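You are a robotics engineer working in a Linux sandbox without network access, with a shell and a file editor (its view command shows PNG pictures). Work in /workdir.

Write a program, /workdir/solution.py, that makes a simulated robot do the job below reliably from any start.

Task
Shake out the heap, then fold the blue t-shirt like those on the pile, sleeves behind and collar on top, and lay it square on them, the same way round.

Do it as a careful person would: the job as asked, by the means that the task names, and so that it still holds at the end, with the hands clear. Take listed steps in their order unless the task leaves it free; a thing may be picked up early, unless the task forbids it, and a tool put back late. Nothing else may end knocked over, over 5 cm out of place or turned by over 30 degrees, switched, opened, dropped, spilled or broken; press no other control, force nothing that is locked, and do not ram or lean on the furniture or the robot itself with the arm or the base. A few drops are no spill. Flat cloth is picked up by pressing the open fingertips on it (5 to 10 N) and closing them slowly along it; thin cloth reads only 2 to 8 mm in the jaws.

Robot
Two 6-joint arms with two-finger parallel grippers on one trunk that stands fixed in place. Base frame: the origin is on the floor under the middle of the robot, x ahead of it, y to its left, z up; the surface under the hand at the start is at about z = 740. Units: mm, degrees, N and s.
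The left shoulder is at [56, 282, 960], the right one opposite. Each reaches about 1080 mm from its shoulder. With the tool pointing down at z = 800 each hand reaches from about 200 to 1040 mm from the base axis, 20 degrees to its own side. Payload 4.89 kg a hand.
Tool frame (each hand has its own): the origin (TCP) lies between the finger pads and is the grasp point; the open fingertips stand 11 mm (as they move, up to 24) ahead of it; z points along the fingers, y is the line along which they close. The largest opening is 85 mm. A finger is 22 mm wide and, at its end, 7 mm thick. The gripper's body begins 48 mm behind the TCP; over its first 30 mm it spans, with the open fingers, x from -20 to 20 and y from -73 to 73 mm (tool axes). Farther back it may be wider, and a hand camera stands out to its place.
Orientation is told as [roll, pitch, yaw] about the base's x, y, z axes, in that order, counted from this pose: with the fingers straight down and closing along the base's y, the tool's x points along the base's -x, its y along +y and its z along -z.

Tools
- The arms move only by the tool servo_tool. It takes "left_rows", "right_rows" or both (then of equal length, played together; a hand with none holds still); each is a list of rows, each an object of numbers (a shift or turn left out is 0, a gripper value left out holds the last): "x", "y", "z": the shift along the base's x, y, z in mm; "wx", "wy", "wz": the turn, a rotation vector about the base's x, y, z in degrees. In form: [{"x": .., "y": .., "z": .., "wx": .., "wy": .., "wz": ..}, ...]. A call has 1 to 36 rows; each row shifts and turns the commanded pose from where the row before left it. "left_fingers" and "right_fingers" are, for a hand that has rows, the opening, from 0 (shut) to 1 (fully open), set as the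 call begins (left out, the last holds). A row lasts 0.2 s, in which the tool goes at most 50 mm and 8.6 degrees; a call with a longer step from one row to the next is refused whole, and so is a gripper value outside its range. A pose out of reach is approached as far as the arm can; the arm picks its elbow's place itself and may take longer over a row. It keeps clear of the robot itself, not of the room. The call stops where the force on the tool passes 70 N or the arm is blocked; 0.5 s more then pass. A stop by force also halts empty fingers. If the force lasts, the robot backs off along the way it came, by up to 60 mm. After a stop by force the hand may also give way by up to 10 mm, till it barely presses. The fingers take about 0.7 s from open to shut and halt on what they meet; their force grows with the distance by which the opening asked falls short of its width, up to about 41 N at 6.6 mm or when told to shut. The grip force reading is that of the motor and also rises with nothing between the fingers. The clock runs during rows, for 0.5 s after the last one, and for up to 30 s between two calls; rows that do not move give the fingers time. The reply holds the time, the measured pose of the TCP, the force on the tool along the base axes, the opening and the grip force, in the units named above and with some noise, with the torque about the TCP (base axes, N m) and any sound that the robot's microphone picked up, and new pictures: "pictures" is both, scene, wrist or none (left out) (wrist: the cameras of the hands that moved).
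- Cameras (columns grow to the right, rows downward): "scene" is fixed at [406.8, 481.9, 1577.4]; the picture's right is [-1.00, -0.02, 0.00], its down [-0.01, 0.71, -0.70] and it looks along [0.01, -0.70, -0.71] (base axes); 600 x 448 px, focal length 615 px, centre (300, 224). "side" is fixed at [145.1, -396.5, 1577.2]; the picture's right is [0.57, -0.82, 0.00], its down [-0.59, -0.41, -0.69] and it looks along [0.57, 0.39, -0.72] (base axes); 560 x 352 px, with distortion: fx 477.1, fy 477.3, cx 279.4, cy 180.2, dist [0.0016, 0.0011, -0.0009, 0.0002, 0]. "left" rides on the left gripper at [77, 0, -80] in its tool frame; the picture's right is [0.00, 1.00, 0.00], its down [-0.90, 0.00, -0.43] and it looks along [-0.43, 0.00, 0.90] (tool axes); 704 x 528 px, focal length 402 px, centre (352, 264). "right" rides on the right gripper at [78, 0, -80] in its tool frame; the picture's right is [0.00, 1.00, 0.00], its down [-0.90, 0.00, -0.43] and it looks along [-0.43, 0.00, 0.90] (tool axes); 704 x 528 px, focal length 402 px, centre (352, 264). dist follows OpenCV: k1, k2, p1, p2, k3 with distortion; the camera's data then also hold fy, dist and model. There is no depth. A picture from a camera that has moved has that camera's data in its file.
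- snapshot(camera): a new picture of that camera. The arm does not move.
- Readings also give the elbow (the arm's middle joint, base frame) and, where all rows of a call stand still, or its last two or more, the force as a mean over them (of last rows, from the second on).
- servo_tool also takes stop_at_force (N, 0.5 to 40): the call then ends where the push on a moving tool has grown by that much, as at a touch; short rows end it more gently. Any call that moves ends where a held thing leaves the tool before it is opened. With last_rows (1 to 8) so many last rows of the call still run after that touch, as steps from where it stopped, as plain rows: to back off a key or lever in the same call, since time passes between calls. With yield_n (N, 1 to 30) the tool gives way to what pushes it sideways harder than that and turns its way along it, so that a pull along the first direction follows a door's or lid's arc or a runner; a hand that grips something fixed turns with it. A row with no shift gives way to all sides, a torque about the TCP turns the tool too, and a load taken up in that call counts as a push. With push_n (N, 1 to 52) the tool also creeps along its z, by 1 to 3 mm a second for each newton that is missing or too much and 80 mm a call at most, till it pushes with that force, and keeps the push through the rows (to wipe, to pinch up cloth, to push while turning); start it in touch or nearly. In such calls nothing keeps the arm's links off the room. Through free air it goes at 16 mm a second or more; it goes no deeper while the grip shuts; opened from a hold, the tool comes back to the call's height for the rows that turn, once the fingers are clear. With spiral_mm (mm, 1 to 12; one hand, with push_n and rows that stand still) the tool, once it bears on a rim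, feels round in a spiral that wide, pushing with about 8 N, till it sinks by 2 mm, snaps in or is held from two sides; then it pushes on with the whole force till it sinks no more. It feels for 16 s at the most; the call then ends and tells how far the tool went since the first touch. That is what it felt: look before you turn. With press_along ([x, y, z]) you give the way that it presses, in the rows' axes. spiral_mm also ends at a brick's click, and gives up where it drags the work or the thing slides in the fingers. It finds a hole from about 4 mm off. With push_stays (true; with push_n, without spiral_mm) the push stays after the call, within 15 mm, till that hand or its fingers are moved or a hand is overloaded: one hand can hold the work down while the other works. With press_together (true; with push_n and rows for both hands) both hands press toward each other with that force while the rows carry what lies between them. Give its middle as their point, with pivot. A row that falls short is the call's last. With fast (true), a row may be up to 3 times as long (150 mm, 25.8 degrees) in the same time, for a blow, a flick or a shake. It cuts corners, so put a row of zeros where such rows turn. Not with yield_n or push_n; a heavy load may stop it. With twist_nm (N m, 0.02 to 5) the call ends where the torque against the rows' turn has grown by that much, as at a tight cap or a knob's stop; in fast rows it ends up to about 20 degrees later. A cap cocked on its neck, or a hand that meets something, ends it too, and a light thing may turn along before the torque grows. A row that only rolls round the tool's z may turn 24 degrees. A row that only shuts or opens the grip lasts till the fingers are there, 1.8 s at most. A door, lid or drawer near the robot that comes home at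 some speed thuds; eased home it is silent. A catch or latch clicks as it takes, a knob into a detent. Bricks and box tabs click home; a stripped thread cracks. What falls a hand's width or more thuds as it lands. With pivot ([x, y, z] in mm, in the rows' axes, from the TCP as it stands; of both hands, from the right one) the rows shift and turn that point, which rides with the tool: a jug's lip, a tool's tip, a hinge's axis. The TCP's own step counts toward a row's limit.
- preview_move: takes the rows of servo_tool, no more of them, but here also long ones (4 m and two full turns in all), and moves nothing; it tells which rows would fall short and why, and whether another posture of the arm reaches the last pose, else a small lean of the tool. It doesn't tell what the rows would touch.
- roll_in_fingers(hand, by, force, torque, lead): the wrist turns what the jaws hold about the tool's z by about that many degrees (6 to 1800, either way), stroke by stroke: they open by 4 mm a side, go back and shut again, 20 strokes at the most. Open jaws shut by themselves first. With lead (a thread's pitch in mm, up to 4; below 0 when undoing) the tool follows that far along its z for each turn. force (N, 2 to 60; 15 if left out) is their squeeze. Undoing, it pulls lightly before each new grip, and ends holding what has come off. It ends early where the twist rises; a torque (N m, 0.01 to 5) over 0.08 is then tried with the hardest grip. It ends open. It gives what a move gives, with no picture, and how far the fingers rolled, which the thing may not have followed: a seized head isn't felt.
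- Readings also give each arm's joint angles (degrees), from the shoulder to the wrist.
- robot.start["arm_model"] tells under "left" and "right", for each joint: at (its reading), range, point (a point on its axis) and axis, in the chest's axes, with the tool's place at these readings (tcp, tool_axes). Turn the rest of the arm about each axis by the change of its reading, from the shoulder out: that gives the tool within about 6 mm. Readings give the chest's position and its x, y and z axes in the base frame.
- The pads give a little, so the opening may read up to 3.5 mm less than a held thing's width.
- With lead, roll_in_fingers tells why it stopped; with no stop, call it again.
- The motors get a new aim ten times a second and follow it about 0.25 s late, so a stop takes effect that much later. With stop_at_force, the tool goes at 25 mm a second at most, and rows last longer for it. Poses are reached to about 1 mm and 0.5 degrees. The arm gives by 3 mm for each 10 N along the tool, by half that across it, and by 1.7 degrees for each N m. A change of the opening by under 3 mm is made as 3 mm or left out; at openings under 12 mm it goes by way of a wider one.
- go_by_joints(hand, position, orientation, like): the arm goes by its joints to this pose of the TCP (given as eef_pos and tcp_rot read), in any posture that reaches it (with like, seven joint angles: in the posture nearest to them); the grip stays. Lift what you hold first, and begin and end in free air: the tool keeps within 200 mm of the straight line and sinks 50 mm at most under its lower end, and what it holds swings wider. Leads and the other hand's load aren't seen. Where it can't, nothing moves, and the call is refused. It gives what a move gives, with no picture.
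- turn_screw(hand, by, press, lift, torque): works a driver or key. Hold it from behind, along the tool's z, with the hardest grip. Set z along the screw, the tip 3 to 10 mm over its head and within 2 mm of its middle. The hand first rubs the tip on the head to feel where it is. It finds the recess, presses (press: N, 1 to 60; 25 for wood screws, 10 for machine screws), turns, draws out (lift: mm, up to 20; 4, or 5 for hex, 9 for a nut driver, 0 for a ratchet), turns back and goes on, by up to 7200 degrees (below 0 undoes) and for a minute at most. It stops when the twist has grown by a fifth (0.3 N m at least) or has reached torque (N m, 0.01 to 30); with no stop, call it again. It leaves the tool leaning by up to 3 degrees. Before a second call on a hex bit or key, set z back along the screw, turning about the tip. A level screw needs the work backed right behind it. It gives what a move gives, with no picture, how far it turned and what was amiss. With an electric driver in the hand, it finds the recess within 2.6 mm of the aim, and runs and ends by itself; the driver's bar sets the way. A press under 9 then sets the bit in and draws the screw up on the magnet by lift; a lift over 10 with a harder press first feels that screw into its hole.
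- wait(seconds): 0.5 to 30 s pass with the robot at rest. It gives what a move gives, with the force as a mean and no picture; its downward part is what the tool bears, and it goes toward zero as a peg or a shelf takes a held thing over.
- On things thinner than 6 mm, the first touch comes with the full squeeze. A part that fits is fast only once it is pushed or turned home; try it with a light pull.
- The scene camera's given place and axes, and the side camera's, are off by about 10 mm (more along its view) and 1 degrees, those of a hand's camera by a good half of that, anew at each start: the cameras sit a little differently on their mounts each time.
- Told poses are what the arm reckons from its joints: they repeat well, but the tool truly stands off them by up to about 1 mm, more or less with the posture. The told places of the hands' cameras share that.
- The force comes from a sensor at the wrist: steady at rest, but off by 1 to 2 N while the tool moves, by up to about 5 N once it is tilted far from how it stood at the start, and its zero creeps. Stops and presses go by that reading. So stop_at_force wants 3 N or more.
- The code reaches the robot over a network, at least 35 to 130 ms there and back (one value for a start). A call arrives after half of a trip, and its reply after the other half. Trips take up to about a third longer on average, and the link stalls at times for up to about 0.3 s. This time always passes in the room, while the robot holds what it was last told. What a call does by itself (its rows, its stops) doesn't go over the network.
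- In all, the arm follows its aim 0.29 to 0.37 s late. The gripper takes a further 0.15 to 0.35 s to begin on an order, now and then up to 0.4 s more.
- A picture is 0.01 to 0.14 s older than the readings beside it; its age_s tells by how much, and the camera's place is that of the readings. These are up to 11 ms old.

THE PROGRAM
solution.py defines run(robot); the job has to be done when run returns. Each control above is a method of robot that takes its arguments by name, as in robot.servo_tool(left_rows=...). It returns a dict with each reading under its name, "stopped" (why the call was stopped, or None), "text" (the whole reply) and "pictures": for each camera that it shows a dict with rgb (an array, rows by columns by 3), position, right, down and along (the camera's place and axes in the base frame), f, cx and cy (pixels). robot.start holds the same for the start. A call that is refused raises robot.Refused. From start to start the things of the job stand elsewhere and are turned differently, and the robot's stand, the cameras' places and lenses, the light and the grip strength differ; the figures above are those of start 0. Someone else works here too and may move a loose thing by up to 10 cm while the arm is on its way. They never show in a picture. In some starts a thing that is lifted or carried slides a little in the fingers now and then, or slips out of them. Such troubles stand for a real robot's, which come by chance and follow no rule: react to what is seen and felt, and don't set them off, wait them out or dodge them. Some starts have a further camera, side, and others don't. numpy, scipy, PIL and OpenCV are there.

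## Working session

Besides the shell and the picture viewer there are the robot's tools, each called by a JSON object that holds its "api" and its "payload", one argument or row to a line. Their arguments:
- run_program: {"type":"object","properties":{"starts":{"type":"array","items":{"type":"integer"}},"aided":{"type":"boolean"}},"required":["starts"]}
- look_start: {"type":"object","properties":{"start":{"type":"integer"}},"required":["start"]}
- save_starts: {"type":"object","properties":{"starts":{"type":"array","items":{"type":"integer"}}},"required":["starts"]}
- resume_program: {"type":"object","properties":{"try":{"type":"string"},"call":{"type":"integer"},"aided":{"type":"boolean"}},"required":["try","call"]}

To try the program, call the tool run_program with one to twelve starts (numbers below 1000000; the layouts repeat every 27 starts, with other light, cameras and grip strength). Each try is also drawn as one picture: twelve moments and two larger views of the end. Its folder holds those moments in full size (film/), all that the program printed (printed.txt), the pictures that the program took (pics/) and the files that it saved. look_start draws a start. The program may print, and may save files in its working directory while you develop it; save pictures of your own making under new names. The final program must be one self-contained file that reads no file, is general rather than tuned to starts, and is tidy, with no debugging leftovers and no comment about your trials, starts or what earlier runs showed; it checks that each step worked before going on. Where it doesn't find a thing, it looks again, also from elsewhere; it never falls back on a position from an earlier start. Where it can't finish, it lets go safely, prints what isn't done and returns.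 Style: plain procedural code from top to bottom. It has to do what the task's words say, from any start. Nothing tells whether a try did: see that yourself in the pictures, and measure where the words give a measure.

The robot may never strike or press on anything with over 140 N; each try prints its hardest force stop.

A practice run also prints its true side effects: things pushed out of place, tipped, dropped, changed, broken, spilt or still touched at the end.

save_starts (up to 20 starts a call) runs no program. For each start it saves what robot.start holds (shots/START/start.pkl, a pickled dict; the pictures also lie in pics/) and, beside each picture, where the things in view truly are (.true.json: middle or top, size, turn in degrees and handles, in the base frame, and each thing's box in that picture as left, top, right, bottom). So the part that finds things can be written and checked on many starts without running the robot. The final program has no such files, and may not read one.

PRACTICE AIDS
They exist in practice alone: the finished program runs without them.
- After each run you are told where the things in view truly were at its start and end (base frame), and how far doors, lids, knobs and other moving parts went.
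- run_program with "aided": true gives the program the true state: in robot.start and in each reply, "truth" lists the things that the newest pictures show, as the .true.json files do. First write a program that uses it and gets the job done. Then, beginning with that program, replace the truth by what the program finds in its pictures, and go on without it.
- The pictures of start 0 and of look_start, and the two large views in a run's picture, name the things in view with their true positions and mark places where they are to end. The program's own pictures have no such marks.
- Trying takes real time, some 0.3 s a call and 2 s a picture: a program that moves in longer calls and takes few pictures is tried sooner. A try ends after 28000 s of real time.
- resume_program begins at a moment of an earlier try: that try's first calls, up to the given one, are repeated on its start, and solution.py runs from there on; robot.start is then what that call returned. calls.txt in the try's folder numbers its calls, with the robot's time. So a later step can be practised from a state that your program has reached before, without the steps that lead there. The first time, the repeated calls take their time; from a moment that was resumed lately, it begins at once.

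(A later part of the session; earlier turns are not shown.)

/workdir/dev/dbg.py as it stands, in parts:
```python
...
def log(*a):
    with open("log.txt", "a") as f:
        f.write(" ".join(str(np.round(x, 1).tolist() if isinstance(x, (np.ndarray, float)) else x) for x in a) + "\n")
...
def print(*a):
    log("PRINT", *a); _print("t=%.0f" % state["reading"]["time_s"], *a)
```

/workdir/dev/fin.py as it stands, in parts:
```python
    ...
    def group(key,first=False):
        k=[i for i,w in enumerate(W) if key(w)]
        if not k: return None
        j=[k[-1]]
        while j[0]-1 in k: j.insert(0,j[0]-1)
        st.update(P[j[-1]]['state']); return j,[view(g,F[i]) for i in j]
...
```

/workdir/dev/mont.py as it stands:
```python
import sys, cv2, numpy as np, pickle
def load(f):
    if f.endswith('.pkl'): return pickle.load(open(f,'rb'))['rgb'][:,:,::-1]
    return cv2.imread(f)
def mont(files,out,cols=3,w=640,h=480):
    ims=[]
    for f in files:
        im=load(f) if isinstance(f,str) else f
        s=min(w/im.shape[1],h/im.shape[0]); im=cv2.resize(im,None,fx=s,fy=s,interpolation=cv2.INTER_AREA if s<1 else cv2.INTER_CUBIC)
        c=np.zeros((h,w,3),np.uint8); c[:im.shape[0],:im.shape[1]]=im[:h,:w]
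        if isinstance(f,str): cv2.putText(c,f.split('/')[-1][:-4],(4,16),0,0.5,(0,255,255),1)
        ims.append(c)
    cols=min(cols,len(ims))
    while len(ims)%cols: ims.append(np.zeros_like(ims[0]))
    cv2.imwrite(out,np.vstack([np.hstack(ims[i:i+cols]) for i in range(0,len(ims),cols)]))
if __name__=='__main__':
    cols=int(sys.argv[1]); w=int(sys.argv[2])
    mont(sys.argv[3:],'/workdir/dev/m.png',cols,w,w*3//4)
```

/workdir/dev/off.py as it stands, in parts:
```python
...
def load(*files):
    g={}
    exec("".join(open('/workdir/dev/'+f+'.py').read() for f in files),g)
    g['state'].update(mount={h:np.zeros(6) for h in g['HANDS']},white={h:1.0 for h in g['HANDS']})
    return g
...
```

```bash
cd /workdir/runs; for s in 27 49 44 35 53 34; do echo == $s; grep  "^BOX\|^OVERH\|^PRINT" 036_start$s/log.txt | head -24 | cut -c1-200; done
```

```text
== 27
BOX fold_and_stack/find_things/find_pile foot [359.6, 555.6] mid [527.9, 510.1] axis -15.1 w 270 l 349
BOX fold_and_stack/fold_hem foot [507.0, 250.0] mid [499.7, -89.3] axis -91.2 w 267 l 679
OVERHANG fold_and_stack/fold_hem/check_folded 7.3
BOX fold_and_stack/stack/find_package foot [500.9, -74.5] mid [502.0, -248.9] axis -89.6 w 272 l 349
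OVERHANG fold_and_stack/stack/find_package/check_folded 7.0
BOX fold_and_stack/stack/find_pile foot [359.5, 555.6] mid [527.9, 510.3] axis -15.1 w 271 l 349
BOX fold_and_stack/stack/draw_pile/find_pile foot [455.7, 179.5] mid [624.6, 135.0] axis -14.8 w 269 l 349
BOX fold_and_stack/stack/lay_package/find_package foot [501.2, -74.4] mid [502.2, -248.9] axis -89.7 w 272 l 349
OVERHANG fold_and_stack/stack/lay_package/find_package/check_folded 6.6
BOX fold_and_stack/stack/find_pile foot [457.2, 179.1] mid [635.8, 136.0] axis -13.5 w 282 l 367
OVERHANG fold_and_stack/stack 21.1
PRINT Not done: stopped in row 4 (left hand): the held thing left the tool; the commanded pose is now the measured one
== 49
BOX fold_and_stack/find_things/find_pile foot [238.0, 550.1] mid [412.9, 549.9] axis -0.1 w 269 l 350
BOX fold_and_stack/fold_hem foot [455.0, 305.4] mid [447.5, -34.8] axis -91.3 w 266 l 681
OVERHANG fold_and_stack/fold_hem/check_folded 4.7
BOX fold_and_stack/stack/find_package foot [454.4, -14.2] mid [444.4, -189.8] axis -93.2 w 269 l 352
OVERHANG fold_and_stack/stack/find_package/check_folded 6.4
BOX fold_and_stack/stack/find_pile foot [238.1, 548.9] mid [413.1, 549.3] axis 0.1 w 270 l 350
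BOX fold_and_stack/stack/draw_pile/find_pile foot [444.1, 190.9] mid [619.5, 191.1] axis 0.1 w 270 l 351
BOX fold_and_stack/stack/lay_package/find_package foot [454.2, -14.6] mid [444.4, -189.7] axis -93.2 w 269 l 351
OVERHANG fold_and_stack/stack/lay_package/find_package/check_folded 6.5
BOX fold_and_stack/stack/find_pile foot [448.0, 188.4] mid [627.5, 200.6] axis 3.9 w 286 l 360
OVERHANG fold_and_stack/stack 37.8
PRINT An attempt failed: the shirt does not lie square on the pile
BOX fold_and_stack/start_over/draw_pile/find_pile foot [264.0, 506.7] mid [445.4, 520.8] axis 4.5 w 295 l 364
PRINT An attempt failed: the shirt is not where it was expected
PRINT An attempt failed: the shirt is not where it was expected
PRINT An attempt failed: the shirt is not where it was expected
PRINT An attempt failed: the shirt is not where it was expected
PRINT An attempt failed: the shirt is not where it was expected
PRINT An attempt failed: the shirt is not where it was expected
PRINT An attempt failed: the shirt is not where it was expected
PRINT Not done: the shirt does not lie folded and square on the pile
BOX tidy_up/push_pile_home/push_pile_home/find_pile foot [244.1, 550.3] mid [421.8, 564.5] axis 4.5 w 290 l 357
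== 44
BOX fold_and_stack/find_things/find_pile foot [462.1, 805.4] mid [635.2, 832.4] axis 8.8 w 269 l 350
BOX fold_and_stack/fold_hem foot [564.4, 527.0] mid [554.2, 186.2] axis -91.7 w 248 l 682
OVERHANG fold_and_stack/fold_hem/check_folded 16.7
BOX fold_and_stack/stack/find_package foot [552.2, 192.0] mid [547.5, 21.7] axis -91.6 w 255 l 341
OVERHANG fold_and_stack/stack/find_package/check_folded 13.0
BOX fold_and_stack/stack/find_pile foot [462.3, 805.6] mid [635.4, 832.6] axis 8.8 w 269 l 350
BOX fold_and_stack/stack/draw_pile/find_pile foot [385.4, 428.7] mid [557.2, 457.6] axis 9.6 w 268 l 349
BOX fold_and_stack/stack/lay_package/find_package foot [551.8, 192.0] mid [547.2, 21.7] axis -91.6 w 255 l 341
OVERHANG fold_and_stack/stack/lay_package/find_package/check_folded 13.0
PRINT An attempt failed: a hand fell short of its goal
BOX fold_and_stack/start_over/draw_pile/find_pile foot [458.1, 762.1] mid [635.7, 789.1] axis 8.6 w 280 l 359
PRINT An attempt failed: the shirt is not where it was expected
PRINT An attempt failed: the shirt is not where it was expected
PRINT An attempt failed: the shirt is not where it was expected
PRINT An attempt failed: the shirt is not where it was expected
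PRINT An attempt failed: the shirt is not where it was expected
PRINT An attempt failed: the shirt is not where it was expected
PRINT An attempt failed: the shirt is not where it was expected
PRINT Not done: the shirt does not lie folded and square on the pile
BOX tidy_up/push_pile_home/push_pile_home/find_pile foot [462.7, 799.3] mid [638.3, 831.4] axis 10.3 w 273 l 357
== 35
BOX fold_and_stack/find_things/find_pile foot [553.6, 825.0] mid [726.9, 800.7] axis -8.0 w 270 l 350
BOX fold_and_stack/fold_hem foot [610.1, 480.2] mid [604.4, 139.0] axis -91.0 w 254 l 682
OVERHANG fold_and_stack/fold_hem/check_folded 8.6
BOX fold_and_stack/stack/find_package foot [598.4, 144.1] mid [599.8, -27.0] axis -89.5 w 260 l 342
OVERHANG fold_and_stack/stack/find_package/check_folded 12.9
BOX fold_and_stack/stack/find_pile foot [554.0, 825.0] mid [727.2, 800.4] axis -8.1 w 270 l 350
BOX fold_and_stack/stack/draw_pile/find_pile foot [477.2, 417.1] mid [650.3, 392.1] axis -8.2 w 269 l 350
BOX fold_and_stack/stack/lay_package/find_package foot [597.7, 144.1] mid [599.1, -26.7] axis -89.5 w 259 l 342
OVERHANG fold_and_stack/stack/lay_package/find_package/check_folded 13.5
PRINT An attempt failed: a hand fell short of its goal
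BOX fold_and_stack/start_over/draw_pile/find_pile foot [543.3, 782.5] mid [717.3, 753.5] axis -9.5 w 293 l 353
PRINT An attempt failed: the shirt is not where it was expected
PRINT An attempt failed: the shirt is not where it was expected
PRINT An attempt failed: the shirt is not where it was expected
PRINT An attempt failed: the shirt is not where it was expected
PRINT An attempt failed: the shirt is not where it was expected
PRINT An attempt failed: the shirt is not where it was expected
PRINT An attempt failed: the shirt is not where it was expected
PRINT Not done: the shirt does not lie folded and square on the pile
BOX tidy_up/push_pile_home/push_pile_home/find_pile foot [548.1, 831.0] mid [721.3, 815.9] axis -5.0 w 289 l 348
== 53
BOX fold_and_stack/find_things/find_pile foot [388.5, 944.9] mid [563.1, 943.1] axis -0.6 w 270 l 349
BOX fold_and_stack/fold_hem foot [599.3, 584.0] mid [586.1, 246.1] axis -92.2 w 256 l 676
OVERHANG fold_and_stack/fold_hem/check_folded 5.6
BOX fold_and_stack/stack/find_package foot [587.1, 260.0] mid [581.5, 78.4] axis -91.8 w 253 l 363
OVERHANG fold_and_stack/stack/find_package/check_folded 7.4
BOX fold_and_stack/stack/find_pile foot [388.4, 945.5] mid [563.3, 943.8] axis -0.5 w 270 l 350
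BOX fold_and_stack/stack/draw_pile/find_pile foot [321.5, 537.6] mid [496.9, 535.6] axis -0.6 w 269 l 351
BOX fold_and_stack/stack/lay_package/find_package foot [587.2, 261.0] mid [581.6, 79.3] axis -91.8 w 252 l 364
OVERHANG fold_and_stack/stack/lay_package/find_package/check_folded 7.6
PRINT An attempt failed: a hand fell short of its goal
BOX fold_and_stack/start_over/draw_pile/find_pile foot [390.5, 946.5] mid [565.1, 944.9] axis -0.5 w 270 l 349
PRINT An attempt failed: nothing hangs from the hand
PRINT An attempt failed: nothing hangs from the hand
PRINT An attempt failed: nothing hangs from the hand
PRINT An attempt failed: nothing hangs from the hand
PRINT An attempt failed: nothing hangs from the hand
PRINT An attempt failed: nothing hangs from the hand
PRINT An attempt failed: the shirt has not fallen open
PRINT Not done: the shirt does not lie folded and square on the pile
== 34
BOX fold_and_stack/find_things/find_pile foot [408.2, 1014.3] mid [582.4, 999.8] axis -4.7 w 271 l 350
PRINT Trying again: the two views disagree about the lowest corner
PRINT Trying again: the two views disagree about the lowest corner
PRINT An attempt failed: the two views disagree about the lowest corner
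PRINT An attempt failed: stopped in row 10 (left hand): the force on the tool passed its limit at 70 N (the readings are from after the stop); the commanded pose is now the measured one
PRINT An attempt failed: stopped in row 10 (left hand): the force on the tool passed its limit at 70 N (the readings are from after the stop); the commanded pose is now the measured one
PRINT Trying again: the tip lay beyond the right hand's reach
BOX fold_and_stack/fold_hem foot [557.3, 678.4] mid [550.7, 341.9] axis -91.1 w 256 l 673
OVERHANG fold_and_stack/fold_hem/check_folded 8.9
BOX fold_and_stack/stack/find_package foot [560.7, 365.7] mid [549.2, 181.1] axis -93.6 w 256 l 370
OVERHANG fold_and_stack/stack/find_package/check_folded 13.3
BOX fold_and_stack/stack/find_pile foot [408.3, 1014.5] mid [582.7, 999.9] axis -4.8 w 271 l 350
PRINT An attempt failed: there is no room to bring the pile within reach
PRINT Trying again: the two views disagree about the lowest corner
PRINT Trying again: the two views disagree about the lowest corner
PRINT An attempt failed: the two views disagree about the lowest corner
PRINT An attempt failed: nothing hangs from the hand
PRINT An attempt failed: nothing hangs from the hand
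PRINT An attempt failed: nothing hangs from the hand
PRINT Not done: the shirt does not lie folded and square on the pile
```

```bash
cd /workdir/runs; sed -n 340,380p 036_start44/log.txt | cut -c1-260; grep -n "^13[3-7]" 036_start44/calls.txt | cut -c1-300
```

```text
     right [642.2, 181.9, 772.1] [-0.3, 4.3, -1.7] F [-2.1, -0.6, 13.6] w 9.5 22.5 [36.1, 61.9, 0.0, 49.1, 107.4, 87.7, 37.7]
#132 fold_and_stack/stack/lay_package/pinch/pinch/shift t=271.8 real=1266 
     left [462.4, 185.4, 774.5] [-0.5, -3.7, -1.7] F [0.6, 0.1, 2.6] w 7.2 16.0 [13.6, 20.8, 0.0, 131.8, 156.3, 90.2, 11.9]
     right [642.0, 182.0, 773.8] [-0.3, 4.4, -1.7] F [-1.1, 0.4, 4.4] w 9.2 21.5 [36.0, 61.8, 0.0, 49.1, 107.2, 87.6, 37.7]
#133 fold_and_stack/stack/lay_package t=279.6 real=1357 
     left [616.7, 559.9, 1176.7] [30.1, 0.0, -80.3] F [0.7, -0.8, -0.2] w 6.5 14.4 [-32.5, -6.1, 0.0, 102.4, 124.4, 78.8, -110.0]
     right [646.2, 381.6, 1176.2] [49.3, 22.0, -76.6] F [2.0, -1.0, -4.9] w 7.9 17.9 [49.6, 56.9, 0.0, 25.3, 133.6, 104.5, 129.4]
#134 fold_and_stack/stack/lay_package t=285.5 real=1413 
     left [397.6, 521.5, 829.1] [6.3, -5.0, -79.4] F [1.3, 0.0, 0.6] w 6.5 13.2 [-44.9, -3.6, 0.0, 148.1, 147.0, 82.3, -123.8]
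     right [430.0, 344.6, 830.8] [36.4, 3.0, -80.5] F [1.9, 0.5, -1.8] w 7.9 17.9 [62.5, 54.2, 0.0, 71.2, 151.4, 116.6, 137.7]
#135 fold_and_stack/stack/lay_package/let_go/set_fingers t=287.1 real=1426 
     left [396.5, 521.3, 829.3] [6.3, -5.0, -79.4] F [0.2, -0.3, 0.2] w 22.3 0.0 [-45.0, -3.7, 0.0, 148.3, 146.9, 82.3, -123.9]
     right [430.1, 344.5, 830.7] [36.3, 3.0, -80.4] F [1.5, 0.0, -2.0] w 22.0 0.0 [62.4, 54.2, 0.0, 71.2, 151.4, 116.5, 137.6]
#136 fold_and_stack/stack/lay_package/let_go/shift t=288.0 real=1435 
     left [380.5, 518.7, 843.9] [4.7, -4.9, -79.2] F [0.5, -0.3, 0.0] w 22.3 0.1 [-46.1, -8.9, 0.0, 148.3, 140.4, 83.3, -125.0]
     right [426.4, 343.5, 834.0] [36.3, 3.0, -80.4] F [1.2, 0.2, -2.8] w 22.0 0.2 [62.6, 53.7, 0.0, 71.7, 151.3, 116.6, 137.8]
PRINT An attempt failed: a hand fell short of its goal
#137 fold_and_stack/start_over/take_off_pile/look t=291.9 real=1451 
     left [557.9, 398.9, 1245.7] [0.0, 11.8, -89.8] F [-1.0, -0.6, 0.4] w 84.8 0.0 [-7.4, 0.6, 0.0, 75.4, 77.5, 101.7, -97.4]
     right [556.3, -1.5, 1246.1] [0.0, 12.1, -90.1] F [0.3, 0.4, -0.7] w 85.1 0.2 [24.0, 17.3, 0.0, 56.6, 78.9, 78.9, 114.6]
#138 snap v_040_left fold_and_stack/start_over/take_off_pile/look [([[677.0, 587.0, 801.0], [688.0, 425.0, 786.0], [629.0, 491.0, 795.0], [627.0, 441.0, 807.0]], [727.0, 486.0, 781.0], 824.0, [[382.0, 551.0, 799.0], [421.0, 301.0, 797.0], [756.0, 380.0, 789.0]
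#139 snap v_041_right fold_and_stack/start_over/take_off_pile/look [([[677.0, 587.0, 801.0], [688.0, 425.0, 786.0], [629.0, 491.0, 795.0], [627.0, 441.0, 807.0]], [727.0, 486.0, 781.0], 824.0, [[382.0, 551.0, 799.0], [421.0, 301.0, 797.0], [756.0, 380.0, 789.0
#140 fold_and_stack/start_over/take_off_pile/park t=294.9 real=1455 
     left [419.9, 640.1, 1280.4] [0.1, 0.1, -45.1] F [0.6, -0.1, 0.1] w 84.8 0.0 [-49.9, -8.9, 0.0, 77.6, 68.9, 90.1, -95.1]
     right [556.4, -1.3, 1245.9] [0.0, 12.1, -90.1] F [0.0, -0.1, -1.0] w 85.1 0.1 [24.0, 17.4, 0.0, 56.6, 78.9, 78.9, 114.6]
PINCH {'right': ([454.0, 440.0], -85)}
#141 fold_and_stack/start_over/take_off_pile/pinch/pinch t=298.9 real=1460 
     left [420.0, 640.2, 1280.4] [0.1, 0.2, -45.2] F [0.1, -0.1, 0.7] w 84.8 0.0 [-49.9, -8.9, 0.0, 77.6, 68.9, 90.2, -95.0]
     right [454.5, 439.2, 964.1] [8.0, 14.3, -84.3] F [0.5, 0.1, -1.6] w 43.9 0.1 [56.5, 63.2, 0.0, 24.2, 103.6, 87.4, 142.2]
#142 snap v_042_right fold_and_stack/start_over/take_off_pile/pinch/pinch/check_unmoved [([[677.0, 587.0, 801.0], [688.0, 425.0, 786.0], [629.0, 491.0, 795.0], [627.0, 441.0, 807.0]], [727.0, 486.0, 781.0], 824.0, [[382.0, 551.0, 799.0], [421.0, 301.0, 797.0],
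#143 fold_and_stack/start_over/take_off_pile/pinch/pinch t=300.3 real=1462 
     left [420.2, 640.1, 1280.4] [0.2, 0.2, -45.2] F [0.1, 0.2, 0.4] w 84.8 0.0 [-49.8, -8.9, 0.0, 77.6, 68.9, 90.2, -95.0]
     right [455.0, 440.6, 864.0] [5.8, 10.3, -85.3] F [1.2, 0.1, -1.1] w 43.9 0.0 [56.8, 69.7, 0.0, 24.2, 105.5, 88.3, 142.8]
#144 fold_and_stack/start_over/take_off_pile/pinch/pinch/touch_down/shift t=303.6 real=1480 STOP stopped in row 2 (right hand): the force on the tool changed by as much as was asked; the 
     left [420.1, 640.1, 1280.4] [0.2, 0.2, -45.2] F [0.0, -0.3, 0.2] w 84.8 0.0 [-49.8, -8.9, 0.0, 77.6, 68.9, 90.2, -95.0]
     right [455.2, 441.0, 809.1] [5.7, 10.3, -85.3] F [0.7, 0.1, 0.6] w 43.9 0.5 [56.8, 71.8, 0.0, 28.1, 111.5, 88.2, 142.8]
#145 fold_and_stack/start_over/take_off_pile/pinch/pinch/set_fingers t=306.7 real=1511 
     left [420.0, 640.0, 1280.5] [0.2, 0.2, -45.2] F [0.3, 0.0, 0.4] w 84.8 0.1 [-49.8, -8.9, 0.0, 77.6, 68.9, 90.2, -95.0]
     right [455.3, 441.2, 809.0] [6.0, 10.4, -84.9] F [0.4, 0.5, 6.7] w 3.6 22.9 [56.8, 71.6, 0.0, 28.5, 112.1, 88.3, 142.4]
#146 fold_and_stack/start_over/take_off_pile/pinch/pinch/shift t=308.3 real=1526 
     left [420.1, 640.1, 1280.4] [0.2, 0.2, -45.2] F [0.5, 0.0, 0.2] w 84.8 0.1 [-49.8, -8.9, 0.0, 77.6, 68.9, 90.2, -95.0]
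133:133 279.6 s servo_tool
134:134 285.5 s servo_tool
135:135 287.1 s servo_tool
136:136 288.0 s servo_tool
137:137 291.9 s servo_tool
```

```bash
cd /workdir/runs; tail -42 036_start27/log.txt | cut -c1-250
```

```text
     right [419.5, -500.1, 1280.1] [0.2, 0.0, -45.1] F [0.1, 0.4, 0.2] w 50.3 0.0 [-34.1, -16.2, 0.0, 83.1, 67.0, 89.8, 11.1]
#146 tidy_up/put_down/park t=300.7 real=1405 
     left [419.9, 429.0, 1279.9] [0.1, 0.1, -45.2] F [0.2, 1.1, -0.3] w 85.1 0.0 [-23.2, -17.2, 0.0, 83.7, 66.6, 90.2, -68.4]
     right [419.5, -500.1, 1280.1] [0.2, 0.0, -45.1] F [0.3, 0.5, 0.0] w 85.1 0.0 [-34.1, -16.2, 0.0, 83.1, 67.0, 89.8, 11.1]
#147 tidy_up/push_pile_home/side_views t=305.6 real=1409 
     left [419.8, 429.1, 1280.0] [0.1, 0.1, -45.2] F [0.8, 0.4, -0.4] w 85.1 0.1 [-23.2, -17.2, 0.0, 83.7, 66.6, 90.2, -68.4]
     right [569.7, -75.7, 945.7] [-0.4, -48.9, 75.4] F [-0.7, 0.5, 0.5] w 85.1 0.1 [4.2, 16.9, 0.0, 122.4, 160.0, 44.6, -62.3]
#148 snap v_041_right tidy_up/push_pile_home/side_views [([[778.0, 176.0, 784.0], [683.0, 4.0, 793.0], [716.0, 129.0, 785.0], [686.0, 73.0, 803.0]], [796.0, 103.0, 781.0], 823.0, [[435.0, 47.0, 797.0], [751.0, -29.0, 786.0], [805.0, 234.0, 778.0], [4
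#149 tidy_up/push_pile_home/side_views/park t=310.5 real=1413 
     left [419.9, 429.0, 1279.9] [0.1, 0.1, -45.2] F [0.7, 0.6, -0.5] w 85.1 0.1 [-23.2, -17.2, 0.0, 83.7, 66.6, 90.2, -68.4]
     right [420.4, -500.1, 1280.1] [0.1, -0.3, -44.8] F [0.4, 0.3, -0.1] w 85.1 0.0 [-33.9, -16.1, 0.0, 83.1, 67.3, 89.9, 11.0]
#150 tidy_up/push_pile_home/push_pile_home t=314.7 real=1417 
     left [628.4, -59.6, 851.2] [0.0, 28.0, -104.6] F [1.2, 0.6, 0.6] w 85.1 0.0 [37.9, 50.2, 0.0, 61.8, 100.1, 115.5, -64.1]
     right [420.4, -500.0, 1280.1] [0.0, -0.2, -44.8] F [0.0, 0.5, 0.3] w 85.1 0.0 [-33.7, -16.1, 0.0, 83.0, 67.2, 90.1, 11.0]
#151 tidy_up/push_pile_home/push_pile_home/shift t=319.1 real=1420 
     left [628.3, -59.0, 759.8] [0.0, 27.9, -104.6] F [0.7, 0.3, 0.8] w 85.1 0.0 [37.8, 56.2, 0.0, 64.7, 109.2, 115.5, -64.1]
     right [420.4, -500.0, 1280.1] [0.0, -0.2, -44.8] F [-0.1, 0.4, 0.4] w 85.1 0.0 [-33.8, -16.1, 0.0, 83.0, 67.2, 90.1, 11.0]
#152 tidy_up/push_pile_home/push_pile_home t=325.2 real=1487 
     left [593.9, 330.9, 771.0] [0.8, 27.7, -104.8] F [1.7, -13.9, 28.5] w 87.7 2.6 [7.0, 32.8, 0.0, 117.7, 155.4, 117.3, -99.2]
     right [420.0, -500.8, 1280.1] [0.0, -0.2, -44.8] F [-0.5, -0.1, 0.3] w 85.1 0.1 [-33.8, -16.1, 0.0, 83.0, 67.2, 90.1, 11.0]
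#153 tidy_up/push_pile_home/push_pile_home t=326.6 real=1498 STOP stopped in row 4 (left hand): the held thing left the tool; the commanded pose is now the 
     left [585.8, 312.3, 857.3] [0.2, 28.1, -105.1] F [0.8, 0.1, -0.1] w 85.1 0.1 [9.4, 22.0, 0.0, 115.4, 140.7, 118.0, -96.5]
     right [420.5, -499.8, 1280.3] [0.0, -0.2, -44.8] F [0.0, 0.3, 0.3] w 85.1 0.1 [-33.8, -16.1, 0.0, 83.0, 67.2, 90.1, 11.0]
PRINT Not done: stopped in row 4 (left hand): the held thing left the tool; the commanded pose is now the measured one
#154 put_down/set_fingers t=328.3 real=1499 
     left [585.9, 312.2, 857.6] [0.1, 28.2, -105.0] F [0.4, -0.1, -0.2] w 50.3 0.1 [9.4, 22.0, 0.0, 115.3, 140.5, 118.0, -96.4]
     right [420.4, -499.9, 1280.4] [0.0, -0.2, -44.8] F [-0.2, 0.3, 0.3] w 85.1 0.0 [-33.8, -16.1, 0.0, 83.0, 67.2, 90.1, 11.0]
#155 put_down/shift t=329.9 real=1501 
     left [585.3, 312.1, 999.9] [0.1, 28.1, -105.1] F [0.5, 0.4, -0.1] w 50.3 0.1 [9.4, 9.7, 0.0, 106.2, 119.1, 118.0, -96.5]
     right [420.4, -499.7, 1280.4] [0.0, -0.2, -44.8] F [-0.3, 0.6, 0.1] w 85.1 0.0 [-33.8, -16.1, 0.0, 83.0, 67.2, 90.1, 11.0]
#156 put_down/park t=332.4 real=1503 
     left [419.4, 428.6, 1279.5] [0.1, 0.0, -45.0] F [0.9, 0.2, -0.3] w 85.1 0.1 [-23.3, -17.3, 0.0, 83.9, 66.7, 90.0, -68.3]
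     right [420.4, -499.7, 1280.4] [0.0, -0.2, -44.8] F [-0.3, 0.6, 0.2] w 85.1 0.0 [-33.8, -16.1, 0.0, 83.0, 67.2, 90.1, 11.0]
#157 put_down/set_fingers t=333.9 real=1505 
     left [419.8, 428.7, 1279.4] [0.0, 0.2, -45.1] F [1.0, -0.2, -0.4] w 85.1 0.1 [-23.1, -17.1, 0.0, 83.7, 66.5, 90.2, -68.2]
     right [420.3, -499.8, 1280.5] [0.0, -0.2, -44.8] F [-0.5, 0.6, 0.3] w 50.3 0.1 [-33.8, -16.1, 0.0, 83.0, 67.2, 90.1, 11.0]
#158 put_down/shift t=334.9 real=1506 
     left [419.8, 428.7, 1279.4] [0.0, 0.2, -45.0] F [0.9, -0.1, -0.2] w 85.1 0.0 [-23.1, -17.1, 0.0, 83.7, 66.5, 90.2, -68.2]
     right [420.3, -500.1, 1281.3] [0.0, -0.2, -44.8] F [-0.2, 0.4, 0.3] w 50.3 0.1 [-33.8, -16.0, 0.0, 82.8, 67.0, 90.1, 11.0]
#159 put_down/park t=336.5 real=1507 
     left [419.7, 428.7, 1279.4] [0.0, 0.2, -45.0] F [0.8, -0.1, -0.4] w 85.1 0.1 [-23.1, -17.1, 0.0, 83.7, 66.5, 90.2, -68.2]
     right [420.5, -500.1, 1280.6] [0.0, -0.2, -44.8] F [-0.1, 0.4, 0.2] w 85.1 0.1 [-33.8, -16.1, 0.0, 83.0, 67.2, 90.1, 11.0]
```

View /workdir/runs/036_start34/film.png

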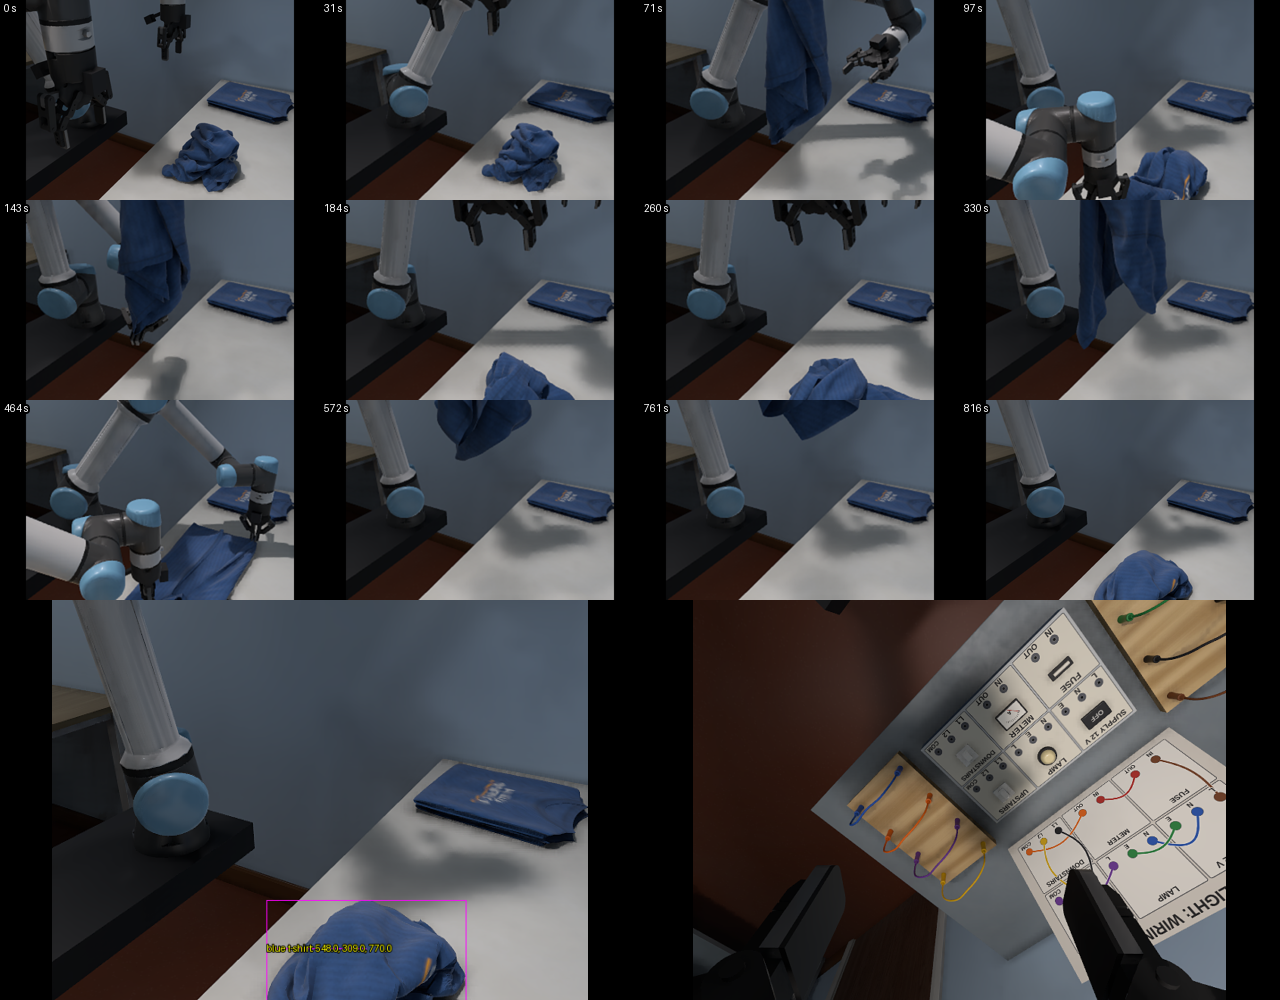

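```bash
cd /workdir/runs; for r in 035_start4 035_start18 035_start22 035_start1 036_start49 036_start44 036_start35; do echo == $r; grep -A1 "^#[0-9]* .*push_pile\(_home\)\?\(/shift\)\? t=" $r/log.txt | grep left | cut -c1-120; done
```

```text
== 035_start4
     left [663.1, 130.9, 801.0] [0.2, 11.8, -92.6] F [-0.9, -0.1, -0.6] w 84.7 0.1 [18.2, 39.4, 0.0, 89.3, 125.7, 101.4,
     left [753.7, 507.0, 759.3] [-0.4, 12.2, -92.8] F [-0.3, -3.9, 1.5] w 85.1 1.3 [-14.1, 44.7, 0.0, 89.3, 137.1, 101.8
     left [752.9, 482.0, 889.3] [-0.2, 12.2, -92.8] F [-0.4, -0.3, -0.8] w 84.7 0.1 [-12.1, 33.9, 0.0, 85.5, 122.3, 101.
     left [690.0, 846.6, 800.5] [2.2, 56.1, -86.8] F [-0.4, 0.5, -2.3] w 84.7 0.1 [-31.2, 56.3, 0.0, 88.7, 182.1, 135.6,
     left [714.5, 807.7, 759.7] [-1.8, 35.8, -93.2] F [-2.2, 2.9, 1.9] w 84.7 0.1 [-31.6, 52.6, 0.0, 86.8, 160.2, 119.9,
     left [714.4, 832.4, 888.4] [-3.2, 49.7, -94.4] F [0.1, 0.8, -2.9] w 84.7 0.1 [-30.3, 45.6, 0.0, 86.8, 163.2, 131.1,
== 035_start18
     left [716.3, 75.8, 800.9] [0.4, 12.0, -94.1] F [-0.7, -0.5, 1.1] w 85.2 0.1 [21.0, 47.7, 0.0, 73.5, 118.0, 101.6, -
     left [760.8, 361.2, 759.0] [-0.4, 11.9, -94.2] F [-1.4, -3.3, 2.2] w 85.2 1.0 [-2.1, 45.6, 0.0, 86.6, 133.1, 101.9,
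     left [759.2, 336.0, 888.5] [-0.2, 12.0, -94.3] F [-0.4, -0.5, 0.5] w 85.2 0.1 [0.0, 35.8, 0.0, 81.7, 118.1, 101.9, 
== 035_start22
     left [695.4, 16.9, 801.1] [0.0, 12.1, -89.5] F [-0.1, 0.2, -0.2] w 85.2 0.1 [25.6, 49.9, 0.0, 68.5, 113.1, 100.8, -
     left [489.2, 400.4, 759.0] [0.2, 11.9, -90.1] F [0.5, -1.3, 0.3] w 85.2 0.2 [-8.7, 22.2, 0.0, 134.9, 159.1, 101.7, 
     left [488.4, 375.8, 888.1] [0.2, 12.0, -90.0] F [-0.2, 0.7, -0.2] w 85.2 0.0 [-5.4, 3.4, 0.0, 128.5, 133.2, 101.9, 
     left [570.3, 568.9, 1056.5] [1.8, -2.9, -143.5] F [-0.6, 1.1, -0.6] w 85.2 0.1 [-31.9, 5.4, 0.0, 96.4, 99.0, 87.9, 
== 035_start1
     left [691.6, -64.2, 800.1] [0.0, 12.1, -91.6] F [-0.2, -0.2, 0.4] w 85.1 0.1 [31.0, 56.2, 0.0, 56.1, 106.3, 100.5, 
     left [548.3, 232.4, 759.1] [0.1, 12.0, -91.7] F [0.7, -1.9, 0.7] w 85.1 0.3 [11.7, 29.9, 0.0, 117.2, 145.1, 101.8, 
     left [547.6, 207.5, 888.8] [0.1, 12.0, -91.6] F [0.1, 0.2, -0.4] w 84.7 0.1 [14.4, 16.8, 0.0, 110.3, 124.6, 101.7, 
     left [729.0, 443.1, 800.1] [0.1, 12.0, -1.3] F [-0.1, 0.8, 0.8] w 84.7 0.1 [-12.5, 41.9, 0.0, 82.1, 112.4, 93.0, -1
     left [667.4, 433.7, 762.5] [-0.5, 11.7, -1.2] F [5.7, 0.3, 8.6] w 85.1 0.1 [-13.1, 38.4, 0.0, 95.9, 122.9, 92.4, -1
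     left [689.7, 432.2, 888.8] [0.0, 11.8, -1.4] F [0.0, 0.4, -0.5] w 84.7 0.1 [-12.3, 31.0, 0.0, 86.1, 105.6, 92.8, -1
== 036_start49
     left [506.9, 338.2, 849.9] [-0.2, 27.9, -85.7] F [1.3, 0.3, 0.1] w 85.1 0.1 [7.4, 16.2, 0.0, 122.2, 132.0, 117.2, -
     left [506.8, 337.7, 758.9] [-0.1, 27.8, -85.6] F [1.3, 1.0, 0.1] w 85.1 0.1 [7.5, 28.3, 0.0, 124.9, 147.0, 117.2, -
     left [479.3, 397.0, 761.8] [0.9, 28.2, -89.6] F [4.0, -4.8, 7.3] w 85.6 0.2 [0.4, 25.8, 0.0, 134.5, 160.8, 118.2, -
     left [480.1, 374.2, 887.7] [0.2, 28.0, -89.8] F [0.9, 1.1, -0.4] w 85.1 0.2 [3.5, 7.0, 0.0, 128.0, 133.3, 118.0, -8
== 036_start44
     left [626.8, 599.3, 849.2] [-0.1, 27.9, -81.3] F [-0.7, -0.3, 0.7] w 85.1 0.1 [-19.8, 28.1, 0.0, 107.8, 141.6, 117.
     left [626.3, 600.0, 758.5] [-0.2, 27.9, -81.3] F [0.1, -0.3, 0.8] w 85.1 0.1 [-19.8, 38.2, 0.0, 109.4, 153.3, 117.3
     left [626.0, 676.0, 760.2] [0.2, 27.9, -81.4] F [0.1, -3.1, 2.4] w 86.4 1.1 [-26.8, 39.9, 0.0, 107.1, 156.5, 116.3,
     left [629.5, 652.4, 888.6] [0.1, 27.9, -81.3] F [-1.1, -0.1, 0.6] w 85.1 0.0 [-24.5, 25.9, 0.0, 104.5, 138.9, 116.7
== 036_start35
     left [674.5, 571.2, 850.0] [-0.1, 28.1, -99.2] F [0.9, -0.8, -0.3] w 85.3 0.0 [-16.7, 30.5, 0.0, 106.1, 149.7, 115.
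     left [674.8, 571.4, 759.3] [0.0, 28.1, -99.2] F [1.0, -0.8, -0.3] w 85.3 0.0 [-16.7, 40.7, 0.0, 107.2, 161.0, 115.0
     left [696.3, 650.4, 760.1] [0.0, 27.8, -98.4] F [0.9, -4.6, 3.2] w 86.4 1.4 [-23.1, 43.7, 0.0, 100.9, 159.9, 113.4,
     left [691.9, 627.1, 889.2] [-0.3, 27.8, -98.2] F [0.7, -0.7, -0.6] w 85.3 0.0 [-21.2, 29.8, 0.0, 99.9, 143.9, 114.1
```

```bash
cd /workdir/dev; cat > sp.py <<'EOF'
from off import *
import re, ast
from scipy.spatial.transform import Rotation
g=load('motion')
for f in sorted(glob.glob('/workdir/runs/03[456]_start*/log.txt')):
    tag=''
    for l in open(f):
        if l.startswith('#'): tag=l.split(' t=')[0]
        m=re.match(r'     (left|right) (\[.*?\]) (\[.*?\]) F .* (\[.*?\])$',l.strip('\n'))
        if m:
            p,r,j=(np.array(ast.literal_eval(m.group(k))) for k in (2,3,4))
            if abs(j[3])>143 or abs(j[3])<12:
                R=Rotation.from_euler('xyz',r,degrees=True).as_matrix()@g['DOWN']
                print(f[14:26],tag[-60:],m.group(1),p,r,j[3],'span %.0f'%g['posture'](m.group(1),p,R)[0],'true %.0f'%np.sqrt(425**2+392**2+2*425*392*np.cos(np.radians(j[3]))))
EOF
python3 sp.py | grep -v side_views | head -60
```

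```text
034_start10/ #72 lay_face_down left [459.1 293.7 772.2] [ 27.2   9.1 -90.9] 150.3 span 212 true 212
034_start10/ #72 lay_face_down right [ 459.6 -331.3  771. ] [ 20.6  -7.3 -88.8] 150.1 span 213 true 213
034_start10/ #73 lay_face_down/let_go/set_fingers left [458.8 293.4 772.2] [ 27.4   9.  -90.9] 150.4 span 211 true 211
034_start10/ #73 lay_face_down/let_go/set_fingers right [ 459.6 -331.4  769.8] [ 20.4  -7.3 -88.8] 150.0 span 214 true 214
034_start10/ #74 lay_face_down/let_go/shift left [414.7 294.3 814.6] [ 16.   14.1 -93. ] 149.2 span 219 true 219
034_start10/ #74 lay_face_down/let_go/shift right [ 415.6 -331.7  814.6] [ 11.7  -9.9 -87.4] 149.9 span 215 true 215
034_start10/ #75 lay_face_down/let_go/shift left [415.7 294.3 904.6] [ 16.   14.1 -93. ] 143.6 span 257 true 257
034_start10/ #75 lay_face_down/let_go/shift right [ 415.2 -331.3  904.6] [ 11.7 -10.  -87.4] 143.6 span 257 true 257
034_start10/ #128 stack/lay_package left [482.1 477.4 813.1] [ 25.5  -5.7 -94.1] 150.4 span 211 true 211
034_start10/ #129 stack/lay_package/let_go/set_fingers left [482.  476.9 814.1] [ 26.2  -5.6 -94.3] 150.8 span 208 true 208
034_start10/ #130 stack/lay_package/let_go/shift left [448.4 479.  840.5] [ 19.4  -6.9 -93. ] 149.9 span 215 true 215
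034_start17/ #37 catch_lowest_corner left [482.1 178.7 970.1] [  0.  -65.7 -71.6] 144.6 span 251 true 250
034_start17/ #38 catch_lowest_corner/set_fingers left [482.2 178.8 970.2] [  0.1 -65.9 -71.6] 144.7 span 250 true 250
034_start17/ #72 lay_face_down left [427.3 508.8 770.4] [ 12.6  -8.2 -87.9] 150.4 span 211 true 211
034_start17/ #73 lay_face_down/let_go/set_fingers left [427.3 508.2 771.3] [ 12.7  -8.2 -87.9] 150.5 span 211 true 210
034_start17/ #74 lay_face_down/let_go/shift left [382.4 508.7 814.1] [  6.2 -10.5 -87.2] 149.7 span 216 true 216
034_start17/ #74 lay_face_down/let_go/shift right [ 383.3 -107.2  814.6] [ 40.2   0.3 -89.8] 145.6 span 244 true 244
034_start17/ #75 lay_face_down/let_go/shift right [ 383.3 -107.   904.8] [ 40.1   0.3 -89.8] 144.0 span 255 true 254
034_start18/ #74 lay_face_down/let_go/shift right [ 527.7 -384.6  813.5] [ 37.4  -0.9 -90.2] 150.0 span 214 true 214
034_start18/ #75 lay_face_down/let_go/shift right [ 527.4 -384.5  904.9] [ 37.4  -0.8 -90.2] 148.0 span 227 true 227
034_start22/ #42 lay_diagonally left [370.7 382.6 790.1] [ -3.9   0.4 -90.5] 149.7 span 216 true 216
034_start22/ #42 lay_diagonally right [ 372.4 -382.1  789.7] [ -3.2  -0.2 -89.7] 150.0 span 214 true 214
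034_start22/ #43 lay_diagonally/let_go/set_fingers left [370.3 383.1 790.1] [ -3.9   0.4 -90.5] 149.8 span 215 true 215
034_start22/ #43 lay_diagonally/let_go/set_fingers right [ 371.6 -382.4  789. ] [ -3.1  -0.1 -89.7] 150.2 span 212 true 212
034_start22/ #44 lay_diagonally/let_go/shift left [370.4 383.  790.1] [ -3.9   0.4 -90.5] 149.8 span 215 true 215
034_start22/ #44 lay_diagonally/let_go/shift right [ 371.7 -382.7  833.6] [ -3.1  -0.1 -89.7] 147.3 span 232 true 232
034_start22/ #45 lay_diagonally/let_go/shift left [370.4 383.  790.1] [ -3.9   0.4 -90.5] 149.7 span 215 true 216
034_start22/ #46 lay_face_up/find_shirt/look left [370.3 382.9 790.1] [ -3.9   0.3 -90.5] 149.8 span 215 true 215
034_start22/ #48 lay_face_up/pinch/pinch left [370.2 383.  790.1] [ -3.9   0.4 -90.5] 149.8 span 215 true 215
034_start22/ #50 lay_face_up/pinch/pinch left [370.3 382.8 790.1] [ -3.9   0.4 -90.5] 149.8 span 215 true 215
034_start22/ #51 lay_face_up/pinch/pinch/touch_down/shift left [370.3 382.8 790.1] [ -3.9   0.4 -90.5] 149.8 span 215 true 215
034_start22/ #52 lay_face_up/pinch/pinch/set_fingers left [370.2 382.8 790.1] [ -3.9   0.4 -90.5] 149.8 span 215 true 215
034_start22/ #72 lay_face_down left [330.3 294.4 770.8] [ -1.7  18.4 -97.4] 150.1 span 213 true 213
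034_start22/ #72 lay_face_down right [ 329.3 -331.2  771.9] [ -8.2 -13.2 -84.3] 150.1 span 213 true 213
034_start22/ #73 lay_face_down/let_go/set_fingers left [329.5 293.4 772.2] [ -1.9  18.4 -97.4] 149.9 span 214 true 215
034_start22/ #73 lay_face_down/let_go/set_fingers right [ 328.6 -331.1  772.5] [ -8.5 -13.3 -84.2] 149.9 span 214 true 215
034_start22/ #74 lay_face_down/let_go/shift left [284.2 295.7 813.9] [ -6.2  20.2 -98.7] 150.3 span 212 true 212
034_start22/ #74 lay_face_down/let_go/shift right [ 284.1 -332.2  814.4] [-13.4 -14.6 -82.9] 150.1 span 213 true 213
034_start22/ #86 fold_far_side/fold_over right [ 377.7 -256.4  776. ] [  0.4   0.  -89.6] 146.6 span 237 true 237
034_start22/ #87 fold_far_side/fold_over/let_go/set_fingers right [ 377.6 -256.5  776. ] [  0.3   0.  -89.6] 146.6 span 237 true 237
034_start22/ #88 fold_far_side/fold_over/let_go/shift right [ 377.3 -256.2  821.2] [  0.4   0.  -89.6] 144.5 span 251 true 251
034_start22/ #93 fold_hem/pinch/pinch left [337.7 260.2 894.4] [-0.3  0.   0.6] 143.2 span 259 true 260
034_start22/ #96 fold_hem/pinch/pinch left [337.2 259.2 794.2] [0.9 1.6 0.5] 149.9 span 215 true 215
034_start22/ #97 fold_hem/pinch/pinch/touch_down/shift left [337.9 258.9 765.2] [1.8 2.9 0.6] 149.9 span 214 true 215
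034_start22/ #98 fold_hem/pinch/pinch/touch_down/shift left [338.  258.8 765.6] [1.8 2.9 0.6] 149.9 span 215 true 215
034_start22/ #99 fold_hem/pinch/pinch/set_fingers left [338.9 258.4 768.2] [1.9 2.6 0.5] 149.8 span 215 true 215
034_start22/ #128 stack/lay_package left [452.1 281.2 813. ] [ 21.7   0.1 -90. ] 149.7 span 216 true 216
034_start22/ #129 stack/lay_package/let_go/set_fingers left [452.4 282.8 814.4] [ 21.3  -0.2 -90. ] 149.6 span 217 true 217
034_start22/ #130 stack/lay_package/let_go/shift left [400.9 282.1 855.2] [ 16.    2.3 -90.1] 150.5 span 210 true 210
034_start22/ #138 stack/push_pile left [410.7 390.5 757.8] [  0.1  12.  -90.1] 146.8 span 235 true 236
034_start4/l #72 lay_face_down left [524.5 321.  769.7] [ 40.5   0.2 -90.1] 147.8 span 229 true 229
034_start4/l #72 lay_face_down right [ 524.4 -305.8  769.8] [ 40.5  -0.2 -90.3] 146.9 span 235 true 235
034_start4/l #73 lay_face_down/let_go/set_fingers left [524.8 321.2 769.7] [ 40.    0.  -90.1] 147.7 span 229 true 229
034_start4/l #73 lay_face_down/let_go/set_fingers right [ 523.8 -306.4  770.1] [ 40.1  -0.5 -89.8] 147.0 span 234 true 234
034_start4/l #74 lay_face_down/let_go/shift left [479.9 321.4 813.5] [ 27.5   5.  -90.8] 150.1 span 213 true 213
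034_start4/l #74 lay_face_down/let_go/shift right [ 479.2 -306.9  814.4] [ 29.   -5.5 -89.6] 149.9 span 214 true 215
034_start4/l #75 lay_face_down/let_go/shift left [480.4 321.5 904.4] [ 27.4   4.9 -90.8] 146.2 span 240 true 240
034_start4/l #75 lay_face_down/let_go/shift right [ 479.5 -306.3  904.1] [ 28.9  -5.4 -89.6] 146.3 span 239 true 239
034_start4/l #128 stack/lay_package left [535.5 397.4 810.9] [ 38.   -3.9 -92.2] 149.7 span 216 true 216
034_start4/l #129 stack/lay_package/let_go/set_fingers left [535.1 398.1 810.9] [ 38.   -3.9 -92.2] 149.7 span 216 true 216Exception ignored on flushing sys.stdout:
BrokenPipeError: [Errno 32] Broken pipe
```

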